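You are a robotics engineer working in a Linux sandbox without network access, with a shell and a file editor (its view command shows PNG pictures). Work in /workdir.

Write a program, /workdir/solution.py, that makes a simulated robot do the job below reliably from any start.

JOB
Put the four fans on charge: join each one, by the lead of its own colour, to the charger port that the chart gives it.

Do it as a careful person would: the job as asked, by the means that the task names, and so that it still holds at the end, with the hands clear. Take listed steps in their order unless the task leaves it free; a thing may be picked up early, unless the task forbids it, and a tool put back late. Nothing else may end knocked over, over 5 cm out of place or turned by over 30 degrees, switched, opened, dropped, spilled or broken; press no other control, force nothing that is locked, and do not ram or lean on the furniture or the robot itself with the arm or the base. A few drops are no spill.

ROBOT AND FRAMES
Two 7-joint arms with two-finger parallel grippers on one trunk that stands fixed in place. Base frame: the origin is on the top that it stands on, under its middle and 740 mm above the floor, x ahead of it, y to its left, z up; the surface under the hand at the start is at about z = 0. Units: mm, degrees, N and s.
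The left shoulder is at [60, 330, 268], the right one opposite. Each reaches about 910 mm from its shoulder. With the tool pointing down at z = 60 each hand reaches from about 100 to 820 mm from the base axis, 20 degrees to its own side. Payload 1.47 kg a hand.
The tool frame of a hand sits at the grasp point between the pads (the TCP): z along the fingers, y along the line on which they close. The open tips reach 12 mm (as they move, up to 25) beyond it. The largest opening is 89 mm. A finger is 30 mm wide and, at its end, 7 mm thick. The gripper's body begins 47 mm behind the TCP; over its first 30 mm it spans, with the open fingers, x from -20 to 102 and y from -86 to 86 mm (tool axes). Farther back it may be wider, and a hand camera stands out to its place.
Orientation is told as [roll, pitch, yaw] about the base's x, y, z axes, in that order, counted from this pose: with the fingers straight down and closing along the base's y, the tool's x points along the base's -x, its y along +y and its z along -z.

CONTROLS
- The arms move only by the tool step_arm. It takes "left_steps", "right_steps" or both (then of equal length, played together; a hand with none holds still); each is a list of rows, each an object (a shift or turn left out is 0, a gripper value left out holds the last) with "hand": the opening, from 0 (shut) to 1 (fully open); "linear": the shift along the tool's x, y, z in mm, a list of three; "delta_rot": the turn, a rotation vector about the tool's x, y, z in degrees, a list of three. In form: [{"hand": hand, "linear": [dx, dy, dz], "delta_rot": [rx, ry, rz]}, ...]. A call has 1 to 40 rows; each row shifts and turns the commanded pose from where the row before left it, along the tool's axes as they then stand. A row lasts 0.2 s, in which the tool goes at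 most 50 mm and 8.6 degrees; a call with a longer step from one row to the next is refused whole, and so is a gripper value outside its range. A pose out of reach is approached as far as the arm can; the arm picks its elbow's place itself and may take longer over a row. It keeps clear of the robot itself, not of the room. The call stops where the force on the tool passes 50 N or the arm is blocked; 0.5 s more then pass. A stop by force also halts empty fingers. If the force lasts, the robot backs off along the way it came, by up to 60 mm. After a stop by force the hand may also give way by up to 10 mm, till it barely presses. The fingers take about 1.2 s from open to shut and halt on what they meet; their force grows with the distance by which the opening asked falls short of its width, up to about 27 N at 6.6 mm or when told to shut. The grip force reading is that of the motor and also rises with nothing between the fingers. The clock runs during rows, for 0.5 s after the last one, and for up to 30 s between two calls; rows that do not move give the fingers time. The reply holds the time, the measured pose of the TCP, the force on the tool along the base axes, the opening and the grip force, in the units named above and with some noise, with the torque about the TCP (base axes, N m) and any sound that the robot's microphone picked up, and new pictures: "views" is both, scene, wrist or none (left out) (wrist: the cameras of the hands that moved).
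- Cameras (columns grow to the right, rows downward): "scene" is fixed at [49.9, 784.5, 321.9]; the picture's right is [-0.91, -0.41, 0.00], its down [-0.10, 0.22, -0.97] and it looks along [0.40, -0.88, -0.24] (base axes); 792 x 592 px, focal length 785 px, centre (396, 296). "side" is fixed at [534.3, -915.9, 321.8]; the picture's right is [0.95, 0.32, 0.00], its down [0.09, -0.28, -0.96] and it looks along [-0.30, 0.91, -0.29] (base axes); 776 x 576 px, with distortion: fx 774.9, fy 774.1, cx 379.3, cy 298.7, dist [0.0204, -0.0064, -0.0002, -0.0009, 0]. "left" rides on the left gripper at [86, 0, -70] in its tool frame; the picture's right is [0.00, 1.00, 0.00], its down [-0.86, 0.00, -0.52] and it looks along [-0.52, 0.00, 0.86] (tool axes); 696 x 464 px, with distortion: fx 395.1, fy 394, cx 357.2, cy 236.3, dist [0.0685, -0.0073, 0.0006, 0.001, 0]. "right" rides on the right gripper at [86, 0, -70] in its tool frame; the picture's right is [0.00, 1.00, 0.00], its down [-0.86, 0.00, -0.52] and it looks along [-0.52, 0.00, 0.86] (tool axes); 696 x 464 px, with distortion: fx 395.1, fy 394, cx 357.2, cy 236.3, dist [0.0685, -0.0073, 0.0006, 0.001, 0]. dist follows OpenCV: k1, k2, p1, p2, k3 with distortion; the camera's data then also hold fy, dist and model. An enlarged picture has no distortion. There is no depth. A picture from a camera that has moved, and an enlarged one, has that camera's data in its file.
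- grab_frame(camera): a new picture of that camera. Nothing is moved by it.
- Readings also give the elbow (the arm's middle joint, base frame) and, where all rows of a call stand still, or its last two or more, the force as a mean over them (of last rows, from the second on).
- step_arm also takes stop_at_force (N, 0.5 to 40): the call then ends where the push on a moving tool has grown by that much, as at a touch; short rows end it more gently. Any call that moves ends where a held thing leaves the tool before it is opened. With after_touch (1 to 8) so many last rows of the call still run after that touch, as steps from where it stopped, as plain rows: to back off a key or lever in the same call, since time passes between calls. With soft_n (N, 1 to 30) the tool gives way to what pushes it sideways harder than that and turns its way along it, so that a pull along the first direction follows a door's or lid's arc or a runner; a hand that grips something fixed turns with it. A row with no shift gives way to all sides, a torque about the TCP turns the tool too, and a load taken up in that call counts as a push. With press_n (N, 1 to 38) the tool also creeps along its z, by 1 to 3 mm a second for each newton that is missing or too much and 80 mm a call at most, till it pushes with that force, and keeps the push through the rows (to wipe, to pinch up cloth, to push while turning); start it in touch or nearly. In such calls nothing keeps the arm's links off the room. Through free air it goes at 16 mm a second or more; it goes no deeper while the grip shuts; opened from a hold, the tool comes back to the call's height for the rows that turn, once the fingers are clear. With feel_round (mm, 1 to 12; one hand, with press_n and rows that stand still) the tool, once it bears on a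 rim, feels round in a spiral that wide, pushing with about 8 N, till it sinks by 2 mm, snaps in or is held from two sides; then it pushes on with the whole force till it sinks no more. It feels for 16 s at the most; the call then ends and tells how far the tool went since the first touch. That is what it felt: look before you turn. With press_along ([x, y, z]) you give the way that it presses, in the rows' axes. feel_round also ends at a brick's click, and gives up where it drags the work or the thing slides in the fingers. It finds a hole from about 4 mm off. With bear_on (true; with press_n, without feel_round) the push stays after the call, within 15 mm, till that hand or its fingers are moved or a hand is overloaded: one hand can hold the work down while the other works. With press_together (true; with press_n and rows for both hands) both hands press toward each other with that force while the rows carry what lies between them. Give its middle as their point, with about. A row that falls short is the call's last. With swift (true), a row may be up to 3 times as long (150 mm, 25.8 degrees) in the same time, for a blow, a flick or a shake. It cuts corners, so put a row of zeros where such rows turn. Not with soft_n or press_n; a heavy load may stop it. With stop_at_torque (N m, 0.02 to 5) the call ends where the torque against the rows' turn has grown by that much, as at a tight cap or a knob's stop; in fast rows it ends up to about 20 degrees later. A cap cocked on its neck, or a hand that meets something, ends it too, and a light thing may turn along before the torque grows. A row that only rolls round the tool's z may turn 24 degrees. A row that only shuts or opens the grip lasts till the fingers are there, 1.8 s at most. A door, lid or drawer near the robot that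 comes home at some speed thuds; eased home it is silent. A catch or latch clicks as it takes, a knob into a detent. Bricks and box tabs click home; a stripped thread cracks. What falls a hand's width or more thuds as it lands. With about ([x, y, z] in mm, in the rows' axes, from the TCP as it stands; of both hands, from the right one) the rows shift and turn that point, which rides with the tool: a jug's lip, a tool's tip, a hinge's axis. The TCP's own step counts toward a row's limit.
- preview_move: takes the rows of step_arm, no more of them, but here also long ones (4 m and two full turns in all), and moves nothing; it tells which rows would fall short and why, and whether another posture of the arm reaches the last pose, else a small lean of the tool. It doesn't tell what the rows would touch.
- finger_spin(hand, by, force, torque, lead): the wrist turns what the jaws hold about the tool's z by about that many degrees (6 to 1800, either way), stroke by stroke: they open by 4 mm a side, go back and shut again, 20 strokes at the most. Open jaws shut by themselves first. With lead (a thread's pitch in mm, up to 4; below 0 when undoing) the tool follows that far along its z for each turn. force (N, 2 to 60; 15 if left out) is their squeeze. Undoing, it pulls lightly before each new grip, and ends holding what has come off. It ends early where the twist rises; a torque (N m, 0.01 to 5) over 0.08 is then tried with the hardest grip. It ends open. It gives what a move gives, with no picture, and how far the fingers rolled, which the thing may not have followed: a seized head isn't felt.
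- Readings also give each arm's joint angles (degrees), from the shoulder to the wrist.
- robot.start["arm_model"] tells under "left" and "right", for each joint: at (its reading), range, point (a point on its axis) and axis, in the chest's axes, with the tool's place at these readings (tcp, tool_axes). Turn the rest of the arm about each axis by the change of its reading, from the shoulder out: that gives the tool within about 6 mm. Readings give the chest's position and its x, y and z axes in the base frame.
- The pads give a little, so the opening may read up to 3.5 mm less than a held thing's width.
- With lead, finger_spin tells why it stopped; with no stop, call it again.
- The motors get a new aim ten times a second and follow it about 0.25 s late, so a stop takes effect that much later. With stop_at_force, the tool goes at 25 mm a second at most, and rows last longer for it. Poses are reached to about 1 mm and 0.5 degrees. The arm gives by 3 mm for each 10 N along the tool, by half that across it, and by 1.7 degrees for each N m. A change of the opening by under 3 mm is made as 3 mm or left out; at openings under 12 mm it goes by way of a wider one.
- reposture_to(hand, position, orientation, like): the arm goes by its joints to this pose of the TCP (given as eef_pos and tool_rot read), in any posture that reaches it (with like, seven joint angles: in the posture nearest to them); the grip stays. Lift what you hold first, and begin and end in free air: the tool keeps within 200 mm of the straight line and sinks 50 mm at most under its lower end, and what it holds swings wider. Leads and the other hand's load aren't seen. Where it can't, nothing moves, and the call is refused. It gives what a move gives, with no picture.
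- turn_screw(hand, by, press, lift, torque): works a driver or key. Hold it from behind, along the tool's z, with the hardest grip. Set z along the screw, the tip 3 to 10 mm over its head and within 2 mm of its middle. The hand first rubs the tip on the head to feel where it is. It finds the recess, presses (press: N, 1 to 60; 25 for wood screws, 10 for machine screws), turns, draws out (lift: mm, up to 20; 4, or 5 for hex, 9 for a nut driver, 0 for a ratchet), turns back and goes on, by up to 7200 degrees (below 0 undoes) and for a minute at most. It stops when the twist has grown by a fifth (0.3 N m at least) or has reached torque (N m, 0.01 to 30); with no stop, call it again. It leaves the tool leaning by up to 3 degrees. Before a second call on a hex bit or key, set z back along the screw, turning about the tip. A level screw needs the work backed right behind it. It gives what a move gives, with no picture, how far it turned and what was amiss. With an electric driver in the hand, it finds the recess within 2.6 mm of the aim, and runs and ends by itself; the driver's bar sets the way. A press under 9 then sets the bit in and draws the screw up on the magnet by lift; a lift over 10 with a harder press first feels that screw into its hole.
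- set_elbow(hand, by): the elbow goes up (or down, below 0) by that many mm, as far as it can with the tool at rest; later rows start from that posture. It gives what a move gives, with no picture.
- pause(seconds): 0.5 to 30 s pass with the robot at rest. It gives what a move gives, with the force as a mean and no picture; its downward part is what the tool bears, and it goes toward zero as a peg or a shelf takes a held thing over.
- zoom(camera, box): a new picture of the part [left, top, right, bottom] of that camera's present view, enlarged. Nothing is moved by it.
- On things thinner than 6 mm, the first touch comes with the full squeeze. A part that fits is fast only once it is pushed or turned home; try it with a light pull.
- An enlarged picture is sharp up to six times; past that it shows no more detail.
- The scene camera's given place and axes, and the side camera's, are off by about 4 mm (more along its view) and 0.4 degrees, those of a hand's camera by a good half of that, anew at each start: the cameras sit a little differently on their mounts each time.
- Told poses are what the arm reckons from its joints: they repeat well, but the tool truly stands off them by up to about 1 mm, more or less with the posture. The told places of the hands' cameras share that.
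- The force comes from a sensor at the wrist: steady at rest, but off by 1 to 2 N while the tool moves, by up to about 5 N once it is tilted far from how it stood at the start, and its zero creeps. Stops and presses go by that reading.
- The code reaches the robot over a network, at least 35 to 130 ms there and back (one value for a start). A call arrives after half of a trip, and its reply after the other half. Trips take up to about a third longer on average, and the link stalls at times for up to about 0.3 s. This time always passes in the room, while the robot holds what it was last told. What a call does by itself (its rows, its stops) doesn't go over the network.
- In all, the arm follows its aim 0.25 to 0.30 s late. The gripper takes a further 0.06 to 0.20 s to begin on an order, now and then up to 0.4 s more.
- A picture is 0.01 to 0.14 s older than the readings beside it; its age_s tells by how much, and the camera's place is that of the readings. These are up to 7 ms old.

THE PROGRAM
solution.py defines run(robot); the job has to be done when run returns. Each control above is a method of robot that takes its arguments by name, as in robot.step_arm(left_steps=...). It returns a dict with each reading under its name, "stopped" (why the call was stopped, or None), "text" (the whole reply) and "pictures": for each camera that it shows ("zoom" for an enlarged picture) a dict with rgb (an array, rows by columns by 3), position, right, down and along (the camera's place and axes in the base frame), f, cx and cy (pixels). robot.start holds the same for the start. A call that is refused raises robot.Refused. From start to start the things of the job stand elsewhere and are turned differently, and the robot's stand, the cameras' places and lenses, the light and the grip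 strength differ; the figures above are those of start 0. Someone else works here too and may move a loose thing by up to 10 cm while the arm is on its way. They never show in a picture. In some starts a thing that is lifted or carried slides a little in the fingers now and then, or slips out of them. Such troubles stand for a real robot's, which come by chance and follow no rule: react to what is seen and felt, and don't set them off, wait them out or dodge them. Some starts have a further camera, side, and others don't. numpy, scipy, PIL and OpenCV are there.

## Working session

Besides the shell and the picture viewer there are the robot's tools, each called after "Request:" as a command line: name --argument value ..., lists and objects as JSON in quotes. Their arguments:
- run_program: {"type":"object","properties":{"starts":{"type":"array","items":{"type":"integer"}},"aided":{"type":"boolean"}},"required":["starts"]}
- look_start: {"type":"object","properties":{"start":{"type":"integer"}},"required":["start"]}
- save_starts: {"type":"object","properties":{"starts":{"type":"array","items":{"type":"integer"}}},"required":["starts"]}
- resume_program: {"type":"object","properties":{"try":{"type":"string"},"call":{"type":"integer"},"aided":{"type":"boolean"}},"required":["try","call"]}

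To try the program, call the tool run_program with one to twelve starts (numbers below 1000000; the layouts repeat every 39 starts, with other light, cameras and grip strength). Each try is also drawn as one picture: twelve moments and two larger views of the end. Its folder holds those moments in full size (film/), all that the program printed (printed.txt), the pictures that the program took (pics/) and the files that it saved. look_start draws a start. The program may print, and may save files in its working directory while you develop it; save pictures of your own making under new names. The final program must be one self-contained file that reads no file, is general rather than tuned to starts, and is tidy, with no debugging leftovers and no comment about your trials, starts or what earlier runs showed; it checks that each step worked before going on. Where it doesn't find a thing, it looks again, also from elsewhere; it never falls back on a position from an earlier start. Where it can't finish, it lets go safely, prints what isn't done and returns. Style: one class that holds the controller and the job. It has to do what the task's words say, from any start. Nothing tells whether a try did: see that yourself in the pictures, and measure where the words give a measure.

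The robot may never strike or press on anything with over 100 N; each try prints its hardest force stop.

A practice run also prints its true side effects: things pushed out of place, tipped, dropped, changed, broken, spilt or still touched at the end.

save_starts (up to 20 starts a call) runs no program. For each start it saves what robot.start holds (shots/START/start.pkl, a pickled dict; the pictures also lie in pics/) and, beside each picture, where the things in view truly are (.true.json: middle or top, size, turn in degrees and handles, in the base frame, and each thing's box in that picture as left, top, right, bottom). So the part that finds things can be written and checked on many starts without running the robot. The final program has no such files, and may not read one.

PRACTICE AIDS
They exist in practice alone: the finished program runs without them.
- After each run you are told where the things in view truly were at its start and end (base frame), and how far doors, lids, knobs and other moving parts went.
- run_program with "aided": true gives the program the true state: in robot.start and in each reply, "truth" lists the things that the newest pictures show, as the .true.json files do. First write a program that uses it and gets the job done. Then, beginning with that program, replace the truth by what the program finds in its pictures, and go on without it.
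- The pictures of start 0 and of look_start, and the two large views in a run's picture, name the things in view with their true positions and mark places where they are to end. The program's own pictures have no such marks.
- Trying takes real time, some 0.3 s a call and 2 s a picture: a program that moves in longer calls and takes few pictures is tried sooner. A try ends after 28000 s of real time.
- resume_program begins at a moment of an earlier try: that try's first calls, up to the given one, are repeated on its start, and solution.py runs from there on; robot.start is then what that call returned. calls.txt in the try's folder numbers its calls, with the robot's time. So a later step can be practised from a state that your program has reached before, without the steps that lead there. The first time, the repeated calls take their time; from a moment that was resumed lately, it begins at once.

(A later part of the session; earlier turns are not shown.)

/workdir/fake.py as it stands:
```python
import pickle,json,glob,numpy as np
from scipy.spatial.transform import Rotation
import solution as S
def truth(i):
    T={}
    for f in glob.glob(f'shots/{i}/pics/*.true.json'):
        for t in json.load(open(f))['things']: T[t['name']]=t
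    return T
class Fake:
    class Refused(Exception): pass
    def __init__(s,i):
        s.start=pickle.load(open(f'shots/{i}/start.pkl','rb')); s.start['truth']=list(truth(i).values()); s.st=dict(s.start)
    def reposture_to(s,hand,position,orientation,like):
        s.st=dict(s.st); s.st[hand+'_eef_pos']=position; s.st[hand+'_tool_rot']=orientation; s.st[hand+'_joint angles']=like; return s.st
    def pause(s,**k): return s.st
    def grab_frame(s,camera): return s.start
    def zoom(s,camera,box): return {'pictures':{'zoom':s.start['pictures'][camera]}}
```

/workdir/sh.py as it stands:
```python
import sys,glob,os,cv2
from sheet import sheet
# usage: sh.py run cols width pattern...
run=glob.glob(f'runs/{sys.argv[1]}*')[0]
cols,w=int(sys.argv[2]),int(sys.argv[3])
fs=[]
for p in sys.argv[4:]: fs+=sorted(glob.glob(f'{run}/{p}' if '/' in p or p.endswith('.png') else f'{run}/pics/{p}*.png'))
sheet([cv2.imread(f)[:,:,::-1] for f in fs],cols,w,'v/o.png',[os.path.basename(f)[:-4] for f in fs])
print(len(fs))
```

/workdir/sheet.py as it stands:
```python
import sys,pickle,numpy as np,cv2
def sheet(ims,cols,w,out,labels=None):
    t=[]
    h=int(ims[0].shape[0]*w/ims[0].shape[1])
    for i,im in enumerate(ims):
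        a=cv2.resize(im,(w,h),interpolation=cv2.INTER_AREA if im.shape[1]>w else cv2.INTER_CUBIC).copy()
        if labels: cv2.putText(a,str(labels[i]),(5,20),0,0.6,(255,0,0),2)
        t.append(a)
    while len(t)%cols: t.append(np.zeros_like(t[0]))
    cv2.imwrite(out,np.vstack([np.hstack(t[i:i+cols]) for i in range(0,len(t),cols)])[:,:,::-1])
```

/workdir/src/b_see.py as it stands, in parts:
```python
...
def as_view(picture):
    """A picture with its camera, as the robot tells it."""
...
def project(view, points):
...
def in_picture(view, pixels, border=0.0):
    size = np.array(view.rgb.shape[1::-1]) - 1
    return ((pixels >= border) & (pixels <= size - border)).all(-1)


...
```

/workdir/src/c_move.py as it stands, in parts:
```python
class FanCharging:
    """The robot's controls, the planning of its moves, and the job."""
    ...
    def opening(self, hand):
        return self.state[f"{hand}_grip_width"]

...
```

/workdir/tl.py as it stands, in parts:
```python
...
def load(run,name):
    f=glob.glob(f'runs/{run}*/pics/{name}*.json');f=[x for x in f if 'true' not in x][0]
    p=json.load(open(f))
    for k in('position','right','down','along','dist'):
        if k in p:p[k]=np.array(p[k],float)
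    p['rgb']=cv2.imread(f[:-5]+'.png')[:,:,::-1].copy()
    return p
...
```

View /workdir/v/o.png

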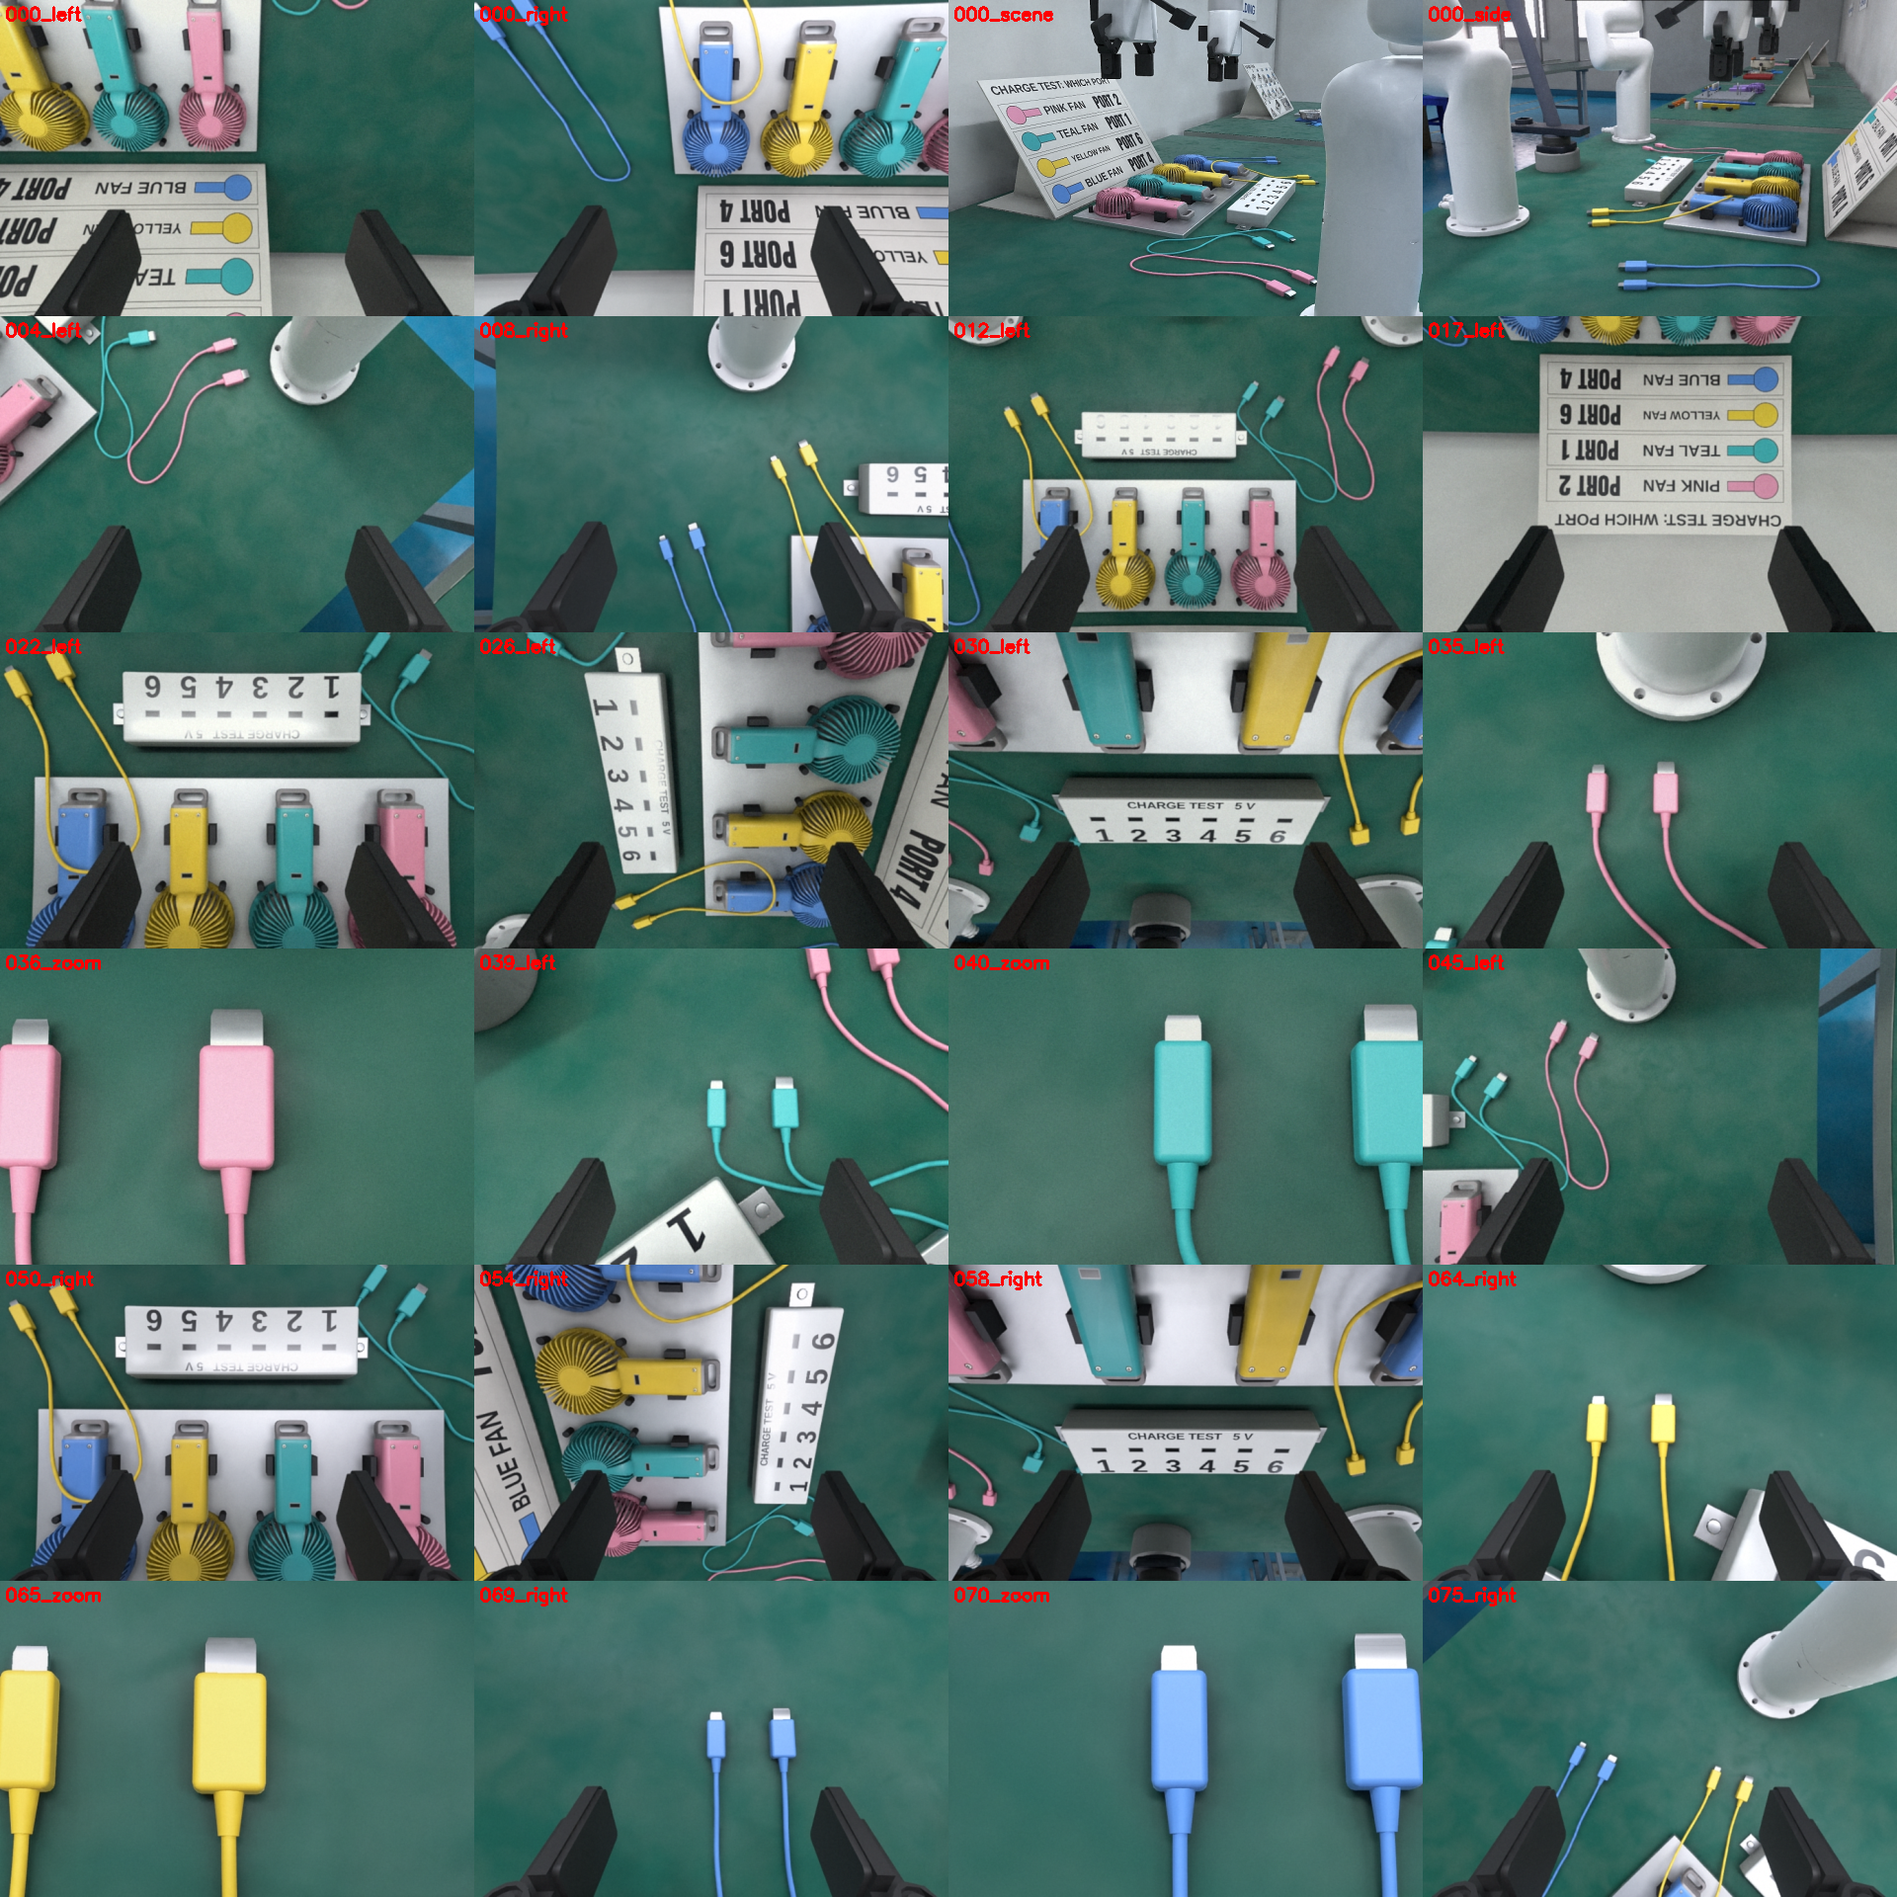

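```bash
cd /workdir && cat > m2.py <<'E'
import glob,cv2,sys
from sheet import sheet
ims=[];lab=[]
for s in (2,6,8,16,21,24):
    fs=[f for f in sorted(glob.glob(f'runs/008_start{s}/pics/*.png')) if '000_' not in f]
    L=[f for f in fs if 'left' in f]; Z=[f for f in fs if 'zoom' in f]
    for f in (L[1],L[2],L[3],L[5],Z[0]):
        ims.append(cv2.imread(f)[:,:,::-1]);lab.append(f'{s} {f[-12:-4]}')
sheet(ims,5,390,'v/o.png',lab)
E
python m2.py; cat runs/008_start0/pics/022_left.json; ls runs/008_start0 runs/008_start0/pics | head -40; nproc; free -g
```

```text
{"position": [351.9, -50.1, 305.6], "right": [-0.0002, 1.0, 0.0036], "down": [1.0, 0.0002, 0.0012], "along": [0.0012, 0.0036, -1.0], "f": 395.1, "cx": 357.2, "cy": 236.3, "fy": 394.0, "dist": [0.0685, -0.0073, 0.0006, 0.001, 0], "model": "radial", "age_s": 0.024}runs/008_start0:
calls.txt
film
film.png
pics
printed.txt
solution.py

runs/008_start0/pics:
000_left.json
000_left.png
000_right.json
000_right.png
000_scene.json
000_scene.png
000_side.json
000_side.png
004_left.json
004_left.png
008_right.json
008_right.png
012_left.json
012_left.png
017_left.json
017_left.png
022_left.json
022_left.png
026_left.json
026_left.png
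030_left.json
030_left.png
035_left.json
035_left.png
036_zoom.json
036_zoom.png
039_left.json
039_left.png
040_zoom.json
040_zoom.png
045_left.json
2
               total        used        free      shared  buff/cache   available
Mem:               3           0           3           0           0           3
Swap:              0           0           0
```

View /workdir/v/o.png

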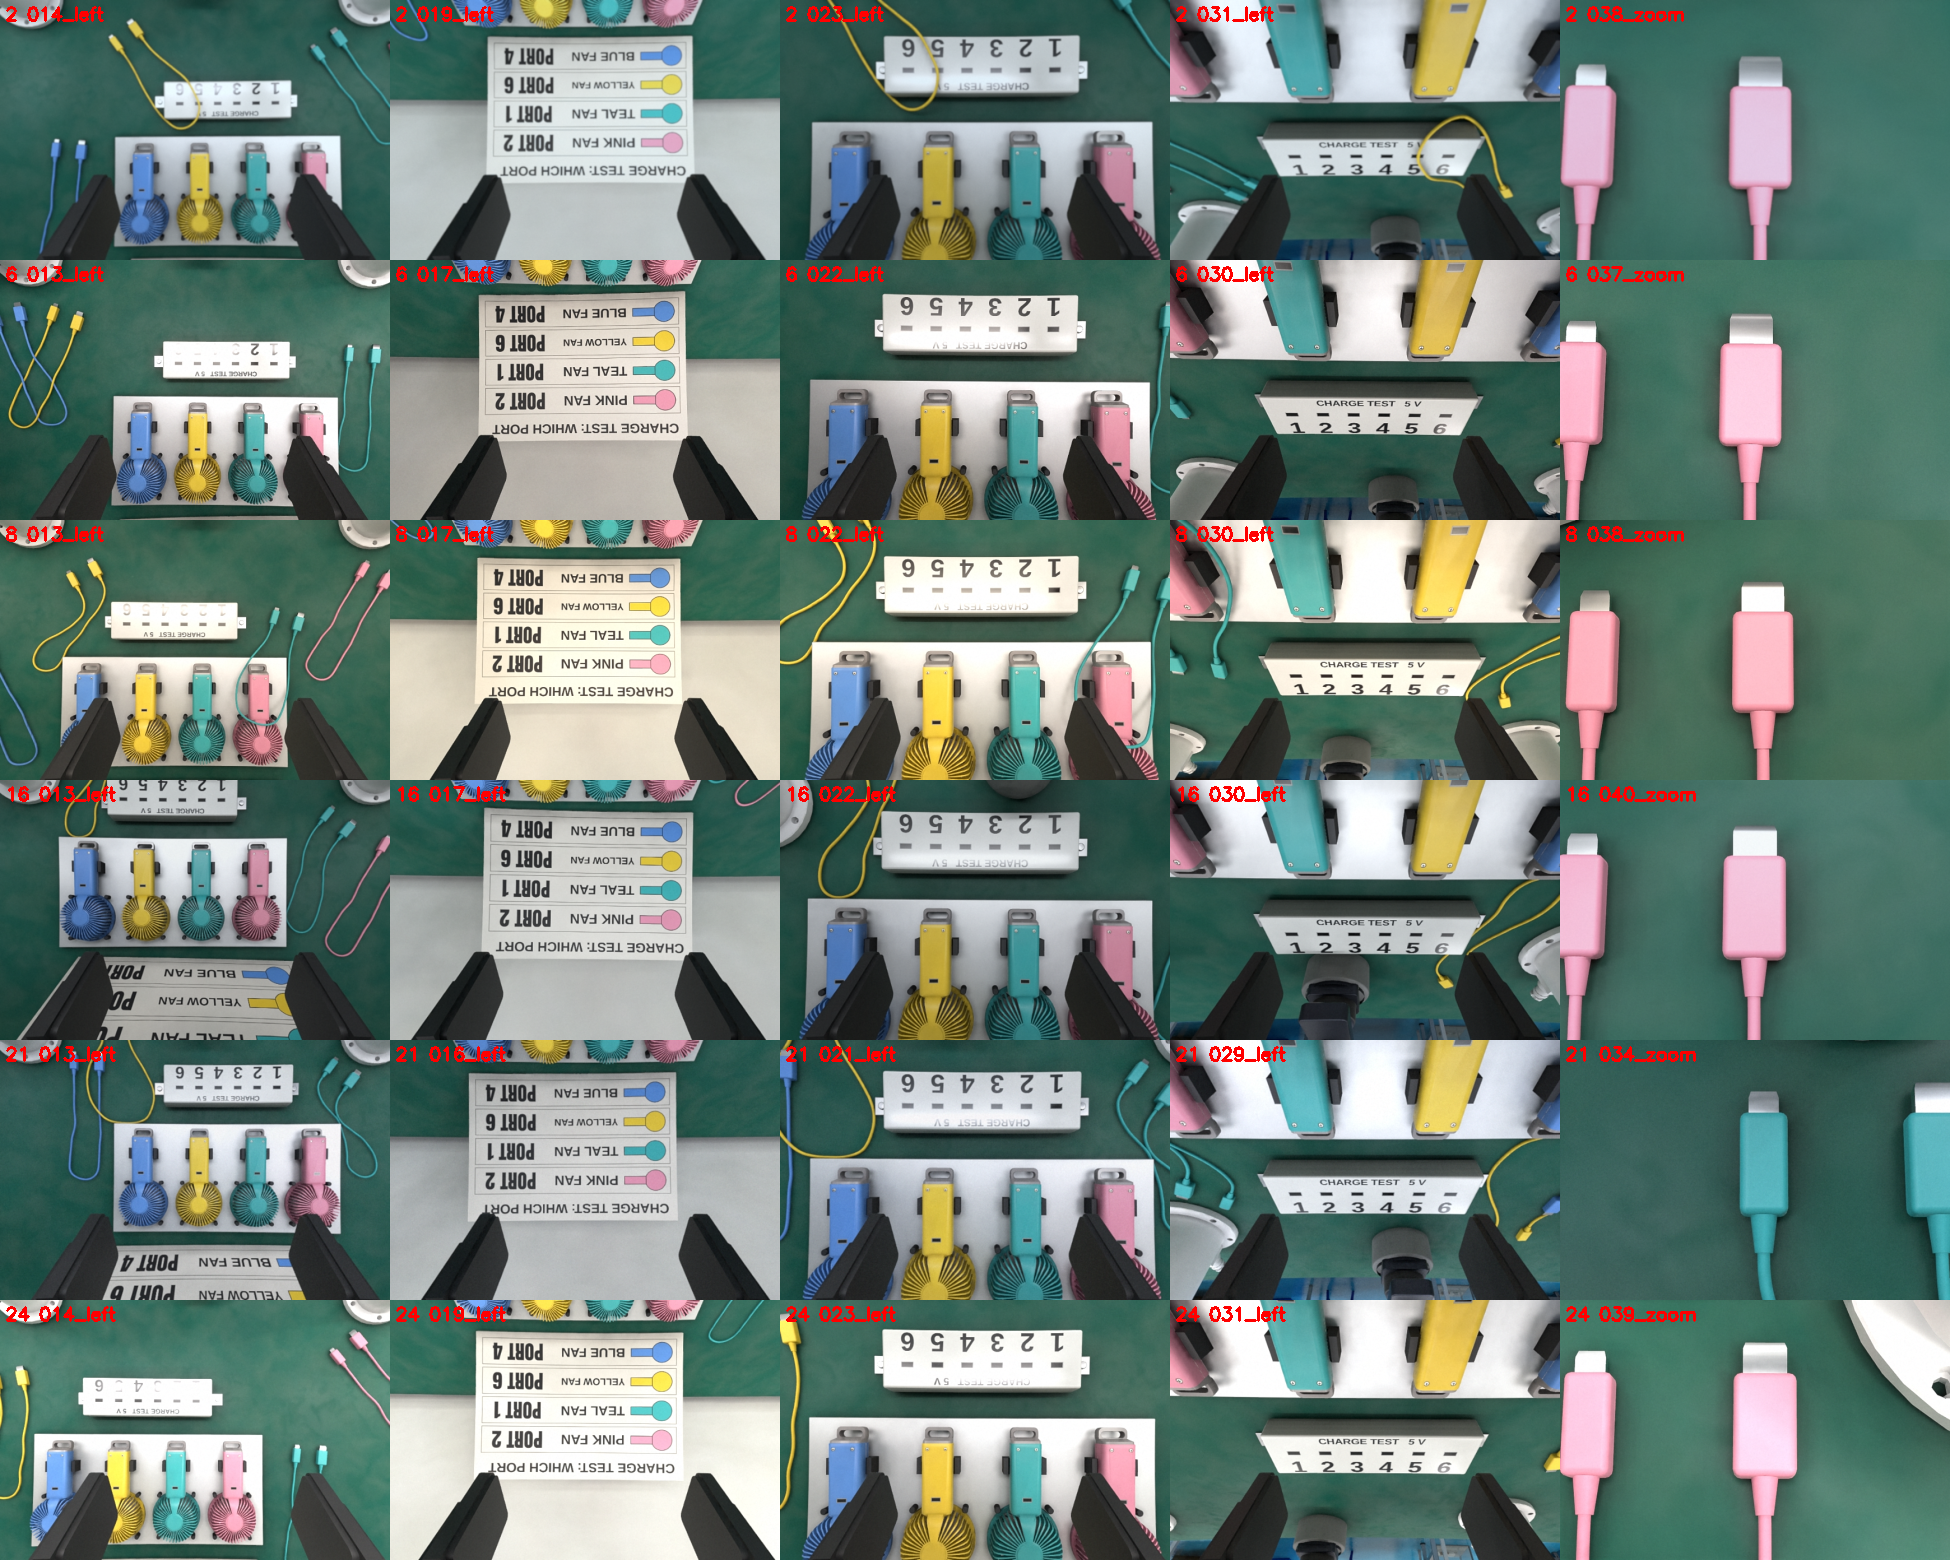

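```bash
cd /workdir
cat > build.sh <<'E'
#!/bin/sh
cd /workdir && cat src/a_head.py src/b_see.py src/c_move.py ${1:-src/d_job.py} > solution.py && python -m pyflakes solution.py 2>/dev/null; python -c "import solution"
E
chmod +x build.sh
cat > dv.py <<'E'
import glob,json,cv2,numpy as np,pickle
import solution as S
from fake import truth
from sheet import sheet
def pic(f):
    p=json.load(open(f[:-4]+'.json')); p['rgb']=cv2.imread(f)[:,:,::-1].copy(); return S.as_view(p)
def files(run,pat=''): return [f for f in sorted(glob.glob(f'runs/{run}/pics/*.png')) if pat in f.split('/')[-1]]
def save(im,f='v/o.png'): cv2.imwrite(f,im[:,:,::-1])
np.set_printoptions(precision=2,suppress=True,linewidth=170)
E
cat > m3.py <<'E'
from dv import *
for s in (0,2,6,8,16,21,24):
    T=truth(s)
    for f in files(f'008_start{s}'):
        if '000_' in f: continue
        v=pic(f); im=cv2.blur(v.rgb,(3,3)).astype(float)
        hsv=cv2.cvtColor(v.rgb.astype(np.float32)/255,cv2.COLOR_RGB2HSV)
        g=(hsv[...,0]>120)&(hsv[...,0]<185)&(hsv[...,1]>0.25)&(hsv[...,2]>0.1)
        tab=np.median(im[g],0)
        w=(hsv[...,1]<0.2)&(hsv[...,2]>0.45)&(hsv[...,2]<0.97)
        wh=np.median(im[w],0) if w.sum()>5000 else np.zeros(3)
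        o=''
        for c in ('teal',):
            t=T[f'large {c} plug']; uv=S.project(v,np.array(t['centre'])+[0,0,4])
            if S.in_picture(v,uv,3): o+=f' {c} {im[int(uv[1]),int(uv[0])].round()} ratio {(im[int(uv[1]),int(uv[0])]/tab).round(2)}'
        if s in (0,21) or o: print(s,f[-13:-4],'tab',tab.round(),(tab/tab[1]).round(2),'white',(wh/max(wh[1],1)).round(2),o)
E
python m3.py
```

```text
0 /004_left tab [ 51. 101.  88.] [0.5  1.   0.87] white [0.96 1.   1.  ]  teal [115. 223. 224.] ratio [2.25 2.21 2.55]
0 008_right tab [ 57. 105.  97.] [0.54 1.   0.92] white [0.97 1.   1.03] 
0 /012_left tab [45. 88. 77.] [0.51 1.   0.88] white [0.98 1.   1.  ]  teal [ 84. 175. 178.] ratio [1.87 1.99 2.31]
0 /017_left tab [33. 74. 64.] [0.45 1.   0.86] white [0.98 1.   0.97] 
0 /022_left tab [43. 82. 72.] [0.52 1.   0.88] white [0.97 1.   1.01]  teal [ 70. 159. 160.] ratio [1.63 1.94 2.22]
0 /026_left tab [45. 86. 75.] [0.52 1.   0.87] white [0.99 1.   0.98] 
0 /030_left tab [41. 82. 71.] [0.5  1.   0.87] white [0.98 1.   1.01]  teal [ 65. 157. 158.] ratio [1.59 1.91 2.23]
0 /035_left tab [ 53. 103.  90.] [0.51 1.   0.87] white [0.97 1.   1.  ] 
0 /036_zoom tab [ 64. 109.  96.] [0.59 1.   0.88] white [1.22 1.   1.09] 
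0 /039_left tab [ 59. 113.  99.] [0.52 1.   0.88] white [0.97 1.   0.99]  teal [113. 227. 229.] ratio [1.92 2.01 2.31]
0 /040_zoom tab [ 67. 110.  98.] [0.61 1.   0.89] white [0.95 1.   1.01]  teal [101. 204. 203.] ratio [1.51 1.85 2.07]
0 /045_left tab [ 52. 100.  87.] [0.52 1.   0.87] white [0.97 1.   1.  ]  teal [109. 210. 212.] ratio [2.1  2.1  2.44]
0 050_right tab [44. 83. 76.] [0.53 1.   0.92] white [0.99 1.   1.05]  teal [ 80. 175. 184.] ratio [1.82 2.11 2.42]
0 054_right tab [45. 90. 82.] [0.5  1.   0.91] white [1.   1.   1.02]  teal [ 77. 180. 190.] ratio [1.71 2.   2.32]
0 058_right tab [41. 82. 74.] [0.5 1.  0.9] white [0.99 1.   1.04]  teal [ 72. 168. 177.] ratio [1.76 2.05 2.39]
0 064_right tab [ 62. 113. 104.] [0.55 1.   0.92] white [0.96 1.   1.03] 
0 /065_zoom tab [ 67. 109. 101.] [0.61 1.   0.93] white [0.99 1.   1.04] 
0 069_right tab [ 60. 109. 101.] [0.55 1.   0.93] white [0. 0. 0.] 
0 /070_zoom tab [ 64. 109. 103.] [0.59 1.   0.94] white [0. 0. 0.] 
0 075_right tab [ 54. 105.  97.] [0.51 1.   0.92] white [0.94 1.   1.02] 
2 /004_left tab [ 65. 119. 107.] [0.55 1.   0.9 ] white [0.97 1.   1.02]  teal [112. 221. 231.] ratio [1.72 1.86 2.16]
2 /014_left tab [47. 90. 82.] [0.52 1.   0.91] white [0.96 1.   1.03]  teal [ 81. 174. 181.] ratio [1.72 1.93 2.21]
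2 /031_left tab [44. 87. 78.] [0.51 1.   0.9 ] white [0.96 1.   1.04]  teal [ 73. 173. 179.] ratio [1.66 1.99 2.29]
2 /037_left tab [ 68. 129. 116.] [0.53 1.   0.9 ] white [0.94 1.   1.  ]  teal [125. 242. 250.] ratio [1.84 1.88 2.16]
2 /041_left tab [ 54. 102.  93.] [0.53 1.   0.91] white [0.95 1.   1.01]  teal [ 99. 207. 216.] ratio [1.83 2.03 2.32]
2 /042_zoom tab [ 58. 106.  97.] [0.55 1.   0.92] white [0.94 1.   1.04]  teal [ 95. 201. 208.] ratio [1.64 1.9  2.14]
2 /047_left tab [ 61. 114. 103.] [0.54 1.   0.9 ] white [0.98 1.   1.03]  teal [ 92. 201. 210.] ratio [1.51 1.76 2.04]
2 056_right tab [43. 83. 73.] [0.52 1.   0.88] white [0.99 1.   0.99]  teal [35. 36. 34.] ratio [0.81 0.43 0.47]
2 060_right tab [42. 78. 69.] [0.54 1.   0.88] white [0.97 1.   1.01]  teal [ 69. 158. 161.] ratio [1.64 2.03 2.33]
6 /003_left tab [ 71. 122. 105.] [0.58 1.   0.86] white [1.01 1.   0.97]  teal [134. 245. 243.] ratio [1.89 2.01 2.31]
6 /013_left tab [55. 99. 84.] [0.56 1.   0.85] white [1.02 1.   0.98]  teal [135. 227. 225.] ratio [2.45 2.29 2.68]
6 /040_left tab [ 57. 103.  87.] [0.55 1.   0.84] white [1.02 1.   0.98]  teal [128. 213. 213.] ratio [2.25 2.07 2.45]
6 /041_zoom tab [ 70. 113.  97.] [0.62 1.   0.86] white [0. 0. 0.]  teal [135. 224. 224.] ratio [1.93 1.98 2.31]
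6 /045_left tab [ 64. 114.  98.] [0.56 1.   0.86] white [1.03 1.   0.98]  teal [121. 224. 223.] ratio [1.89 1.96 2.28]
8 /004_left tab [55. 95. 77.] [0.58 1.   0.81] white [1.03 1.   0.93]  teal [ 85. 165. 153.] ratio [1.55 1.74 1.99]
8 /013_left tab [58. 99. 81.] [0.59 1.   0.82] white [1.04 1.   0.94]  teal [111. 199. 188.] ratio [1.91 2.01 2.32]
8 /041_left tab [ 62. 108.  87.] [0.57 1.   0.81] white [1.04 1.   0.94]  teal [124. 216. 202.] ratio [2.   2.   2.32]
8 /042_zoom tab [ 64. 102.  84.] [0.63 1.   0.82] white [0. 0. 0.]  teal [115. 201. 189.] ratio [1.8  1.97 2.25]
8 /047_left tab [ 66. 112.  91.] [0.59 1.   0.81] white [1.02 1.   0.92]  teal [111. 217. 205.] ratio [1.68 1.94 2.25]
8 056_right tab [55. 97. 80.] [0.57 1.   0.82] white [1.01 1.   0.93]  teal [106. 200. 191.] ratio [1.93 2.06 2.39]
16 /004_left tab [51. 97. 86.] [0.53 1.   0.89] white [0.97 1.   1.01]  teal [104. 200. 205.] ratio [2.04 2.06 2.38]
16 /013_left tab [40. 76. 67.] [0.53 1.   0.88] white [1.01 1.   0.98]  teal [ 84. 159. 164.] ratio [2.1  2.09 2.45]
16 /039_left tab [52. 95. 85.] [0.55 1.   0.89] white [0.96 1.   1.  ]  teal [ 93. 180. 184.] ratio [1.79 1.89 2.16]
16 /046_left tab [48. 89. 79.] [0.54 1.   0.89] white [0.97 1.   1.01]  teal [ 99. 189. 194.] ratio [2.06 2.12 2.46]
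16 /047_zoom tab [54. 97. 86.] [0.56 1.   0.89] white [0. 0. 0.]  teal [106. 200. 206.] ratio [1.96 2.06 2.4 ]
16 /052_left tab [49. 89. 80.] [0.55 1.   0.9 ] white [0.98 1.   1.01]  teal [ 78. 166. 171.] ratio [1.59 1.87 2.14]
21 /003_left tab [51. 98. 89.] [0.52 1.   0.91] white [0.98 1.   1.02]  teal [ 95. 186. 194.] ratio [1.86 1.9  2.18]
21 008_right tab [42. 84. 74.] [0.5  1.   0.88] white [0.94 1.   1.01] 
21 /013_left tab [43. 84. 77.] [0.51 1.   0.92] white [0.99 1.   1.  ]  teal [ 86. 175. 183.] ratio [2.   2.08 2.38]
21 /016_left tab [37. 82. 72.] [0.45 1.   0.88] white [0.98 1.   1.01] 
21 /021_left tab [42. 80. 74.] [0.52 1.   0.92] white [0.98 1.   1.04]  teal [ 89. 173. 182.] ratio [2.12 2.16 2.46]
21 /025_left tab [47. 92. 84.] [0.51 1.   0.91] white [0.98 1.   1.02] 
21 /029_left tab [51. 93. 85.] [0.55 1.   0.91] white [0.97 1.   1.05]  teal [ 85. 191. 199.] ratio [1.67 2.05 2.34]
21 /033_left tab [51. 98. 89.] [0.52 1.   0.91] white [0.95 1.   1.03]  teal [ 95. 184. 193.] ratio [1.86 1.88 2.17]
21 /034_zoom tab [51. 92. 84.] [0.55 1.   0.91] white [0. 0. 0.]  teal [ 94. 184. 192.] ratio [1.84 2.   2.29]
21 /039_left tab [48. 91. 83.] [0.53 1.   0.91] white [0.98 1.   1.04]  teal [ 89. 171. 178.] ratio [1.85 1.88 2.14]
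21 043_right tab [41. 80. 72.] [0.51 1.   0.9 ] white [0.96 1.   1.02]  teal [ 72. 153. 157.] ratio [1.76 1.91 2.18]
21 047_right tab [45. 82. 74.] [0.55 1.   0.9 ] white [0.98 1.   0.98]  teal [ 81. 165. 170.] ratio [1.8  2.01 2.3 ]
21 051_right tab [48. 88. 78.] [0.55 1.   0.89] white [0.96 1.   1.01]  teal [ 67. 159. 163.] ratio [1.4  1.81 2.09]
21 055_right tab [42. 83. 73.] [0.51 1.   0.88] white [0.96 1.   1.01] 
21 /056_zoom tab [54. 95. 85.] [0.57 1.   0.89] white [0.94 1.   1.02] 
21 059_right tab [45. 87. 77.] [0.52 1.   0.89] white [0.94 1.   1.  ] 
21 /060_zoom tab [50. 88. 80.] [0.57 1.   0.91] white [0.97 1.   1.01] 
21 065_right tab [45. 89. 78.] [0.51 1.   0.88] white [0.94 1.   1.02] 
24 /004_left tab [ 80. 145. 124.] [0.55 1.   0.86] white [0.98 1.   0.96]  teal [112. 254. 254.] ratio [1.4  1.75 2.05]
24 /014_left tab [ 70. 122. 106.] [0.57 1.   0.87] white [1.01 1.   0.97]  teal [125. 245. 242.] ratio [1.79 2.01 2.28]
24 /043_left tab [ 76. 136. 117.] [0.56 1.   0.86] white [1.   1.   1.05]  teal [ 63. 111. 108.] ratio [0.83 0.82 0.92]
```

```bash
cd /workdir && for r in 005 006 007; do echo $r; ls runs/${r}_start0/pics/*.png | xargs -n1 basename | sed 's/.png//' | tr '\n' ' '; echo; done; python sh.py 007 4 480 "" 
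```

```text
005
000_left 000_right 000_scene 000_side 005_right 005_scene 007_right 007_scene 009_side 010_zoom 011_right 011_scene 012_right 013_zoom 014_side 015_zoom 016_right 016_scene 017_right 017_scene 018_right 019_zoom 020_zoom 021_side 022_zoom 023_right 023_scene 024_right 025_zoom 026_side 027_zoom 042_right 043_zoom 044_side 045_zoom 
006
000_left 000_right 000_scene 000_side 002_scene 005_right 010_right 014_side 018_side 019_right 020_zoom 021_right 029_side 034_right 034_scene 035_scene 039_right 044_right 047_side 051_side 052_right 053_zoom 054_right 070_side 075_right 075_scene 076_scene 080_right 085_right 088_side 092_side 093_right 094_zoom 095_right 109_side 114_right 114_scene 115_scene 119_right 123_right 127_side 131_side 132_right 133_zoom 134_right 147_side 152_right 152_scene 153_side 
007
020_side 022_right 023_zoom 024_zoom 026_right 027_zoom 028_zoom 033_right 034_zoom 037_right 
10
```

View /workdir/v/o.png

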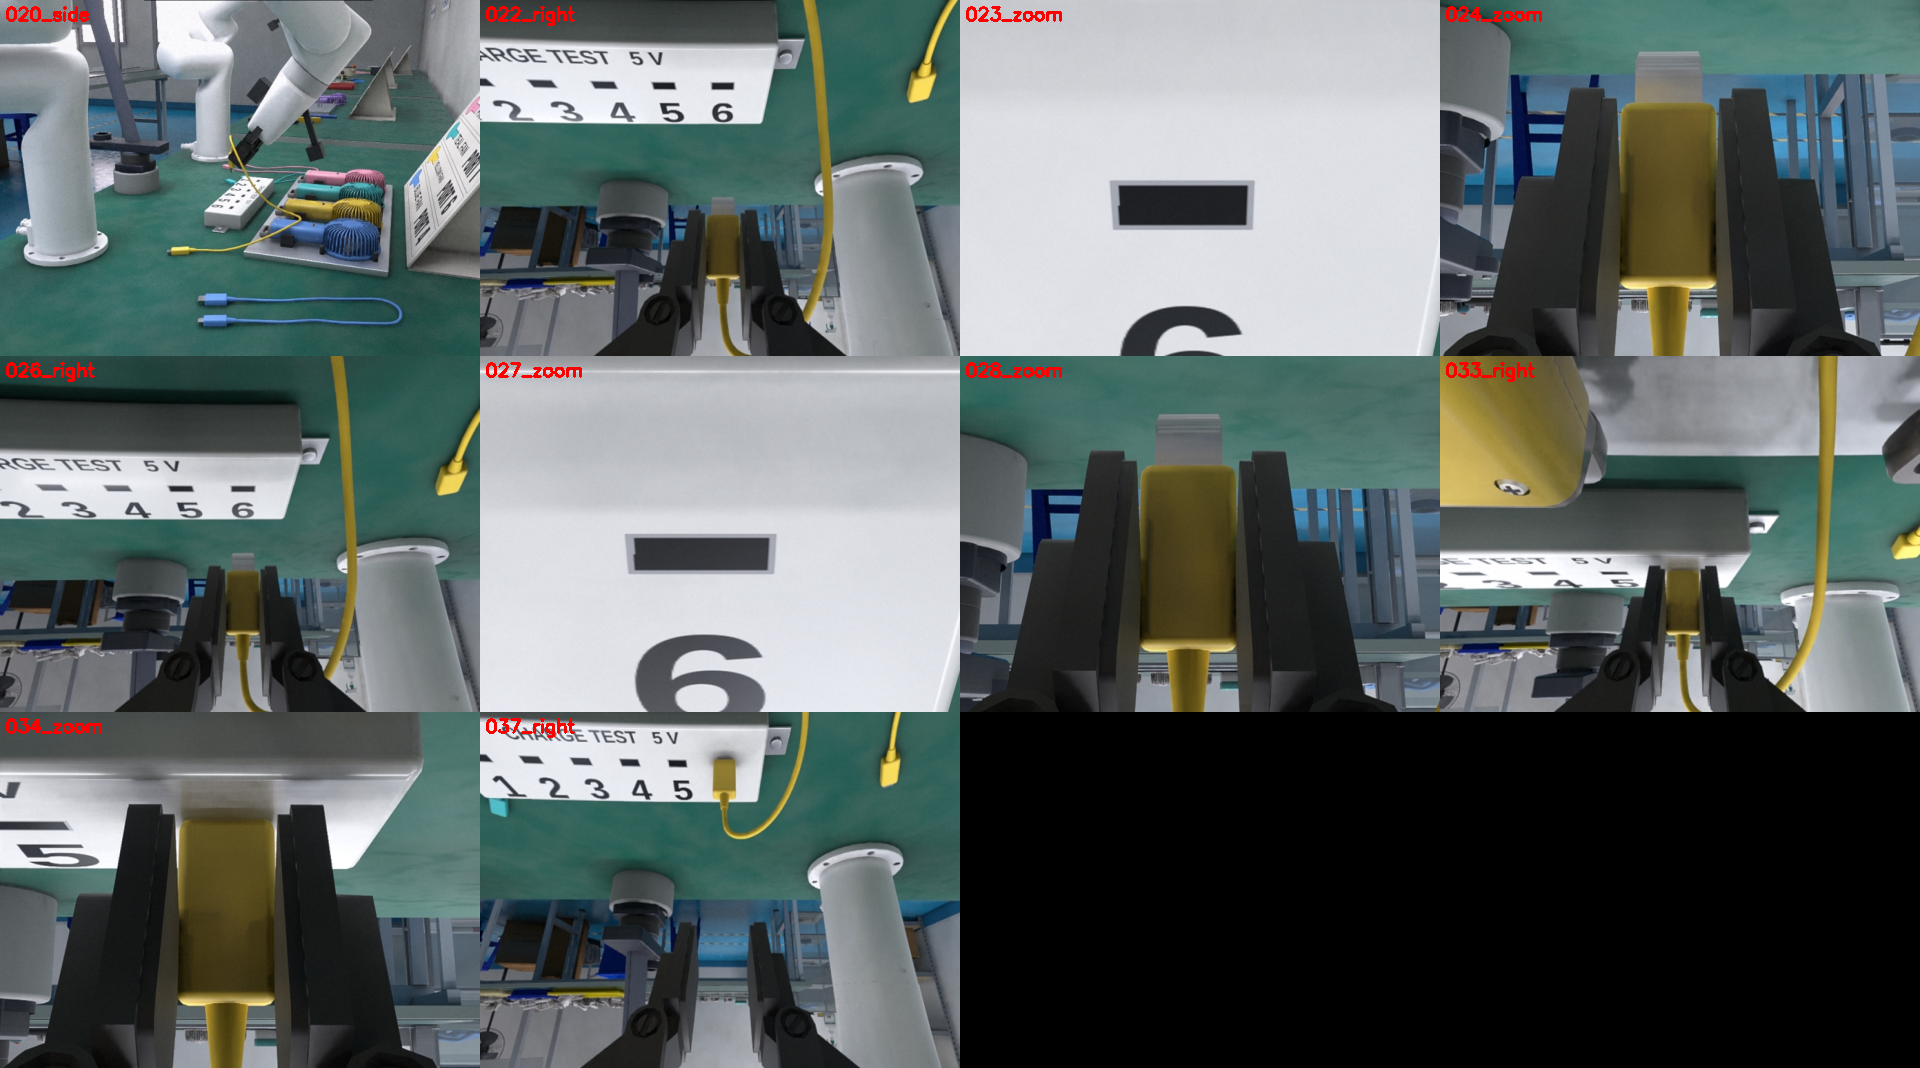

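```bash
cd /workdir && cat > m4.py <<'E'
from dv import *
from fake import Fake
ims=[]
for s in range(29):
    j=S.FanCharging(Fake(s))
    for h in S.HANDS:
        L=j.lens[h]
        if s<8: print(s,h,L.origin,L.axes[:,2]*100,L.axes[:,0]*100,L.focal,L.centre,L.rgb.shape,j.opening(h))
j=S.FanCharging(Fake(0))
for s in (0,3,11):
  j=S.FanCharging(Fake(s))
  for h in S.HANDS:
    L=j.lens[h]; im=(np.clip(L.rgb/255.,0,1)**0.55*255).astype(np.uint8)
    k=4; im=cv2.resize(im,None,fx=k,fy=k,interpolation=cv2.INTER_CUBIC)
    for sy in (-1,1):
        for P in [(15,44.4,12),(-15,44.4,12),(15,51.4,12),(15,44.4,-20),(-15,44.4,-20)]:
            u=(S.project(L,np.array(P)*[1,sy,1])+0.5)*k-0.5; cv2.circle(im,tuple(int(round(x)) for x in u),3,(255,0,0),-1)
    H,W=im.shape[:2]
    if h=='left': ims+= [im[int(H*.58):, :int(W*.36)], im[int(H*.58):, -int(W*.36):]]
sheet(ims,2,900,'v/o.png')
E
python m4.py
```

```text
0 left [ 84.6  -0.4 -70.5] [-51.58  -0.1   85.67] [ -0.19 100.     0.  ] [395.1 394. ] [357.2 236.3] (464, 696, 3) 88.8
0 right [ 85.98   0.2  -70.15] [-51.61  -0.08  85.65] [ -0.15 100.     0.  ] [395.1 394. ] [357.2 236.3] (464, 696, 3) 88.8
1 left [ 85.08   0.55 -70.65] [-51.8    0.02  85.54] [ -0.12 100.    -0.09] [395.1 394. ] [357.2 236.3] (464, 696, 3) 88.9
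1 right [ 86.1   -0.12 -70.1 ] [-51.77   0.14  85.56] [ -0.05 100.    -0.19] [395.1 394. ] [357.2 236.3] (464, 696, 3) 88.9
2 left [ 84.78  -0.25 -70.45] [-51.85   0.02  85.51] [ -0.03 100.    -0.05] [395.1 394. ] [357.2 236.3] (464, 696, 3) 88.7
2 right [ 86.2   0.2 -70.3] [-51.77   0.08  85.55] [  0.1  100.    -0.03] [395.1 394. ] [357.2 236.3] (464, 696, 3) 88.7
3 left [ 86.42  -0.05 -70.45] [-51.8   -0.07  85.54] [  0.04 100.     0.1 ] [395.1 394. ] [357.2 236.3] (464, 696, 3) 88.7
3 right [ 85.4   -0.15 -70.1 ] [-51.81  -0.12  85.53] [  0.01 100.     0.14] [395.1 394. ] [357.2 236.3] (464, 696, 3) 88.7
4 left [ 84.98   0.2  -70.45] [-51.84   0.03  85.52] [  0.04 100.    -0.01] [395.1 394. ] [357.2 236.3] (464, 696, 3) 88.7
4 right [ 86.1    0.15 -70.  ] [-51.78  -0.09  85.55] [ -0.06 100.     0.07] [395.1 394. ] [357.2 236.3] (464, 696, 3) 88.7
5 left [ 85.08  -1.1  -70.65] [-51.71   0.31  85.59] [  0.22 100.    -0.23] [395.1 394. ] [357.2 236.3] (464, 696, 3) 88.8
5 right [ 86.    0.2 -70.1] [-51.66   0.14  85.62] [  0.04 100.    -0.14] [395.1 394. ] [357.2 236.3] (464, 696, 3) 88.8
6 left [ 85.5  -0.9 -70.2] [-51.61  -0.04  85.65] [ -0.15 100.    -0.04] [395.1 394. ] [357.2 236.3] (464, 696, 3) 88.8
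6 right [ 85.78   0.6  -70.25] [-51.53  -0.1   85.7 ] [ -0.17 100.     0.02] [395.1 394. ] [357.2 236.3] (464, 696, 3) 88.8
7 left [ 85.1   -0.15 -70.6 ] [-51.61   0.05  85.65] [  0.09 100.     0.  ] [395.1 394. ] [357.2 236.3] (464, 696, 3) 89.0
7 right [ 86.2    0.05 -70.3 ] [-51.55  -0.02  85.69] [  0.02 100.     0.03] [395.1 394. ] [357.2 236.3] (464, 696, 3) 89.0
```

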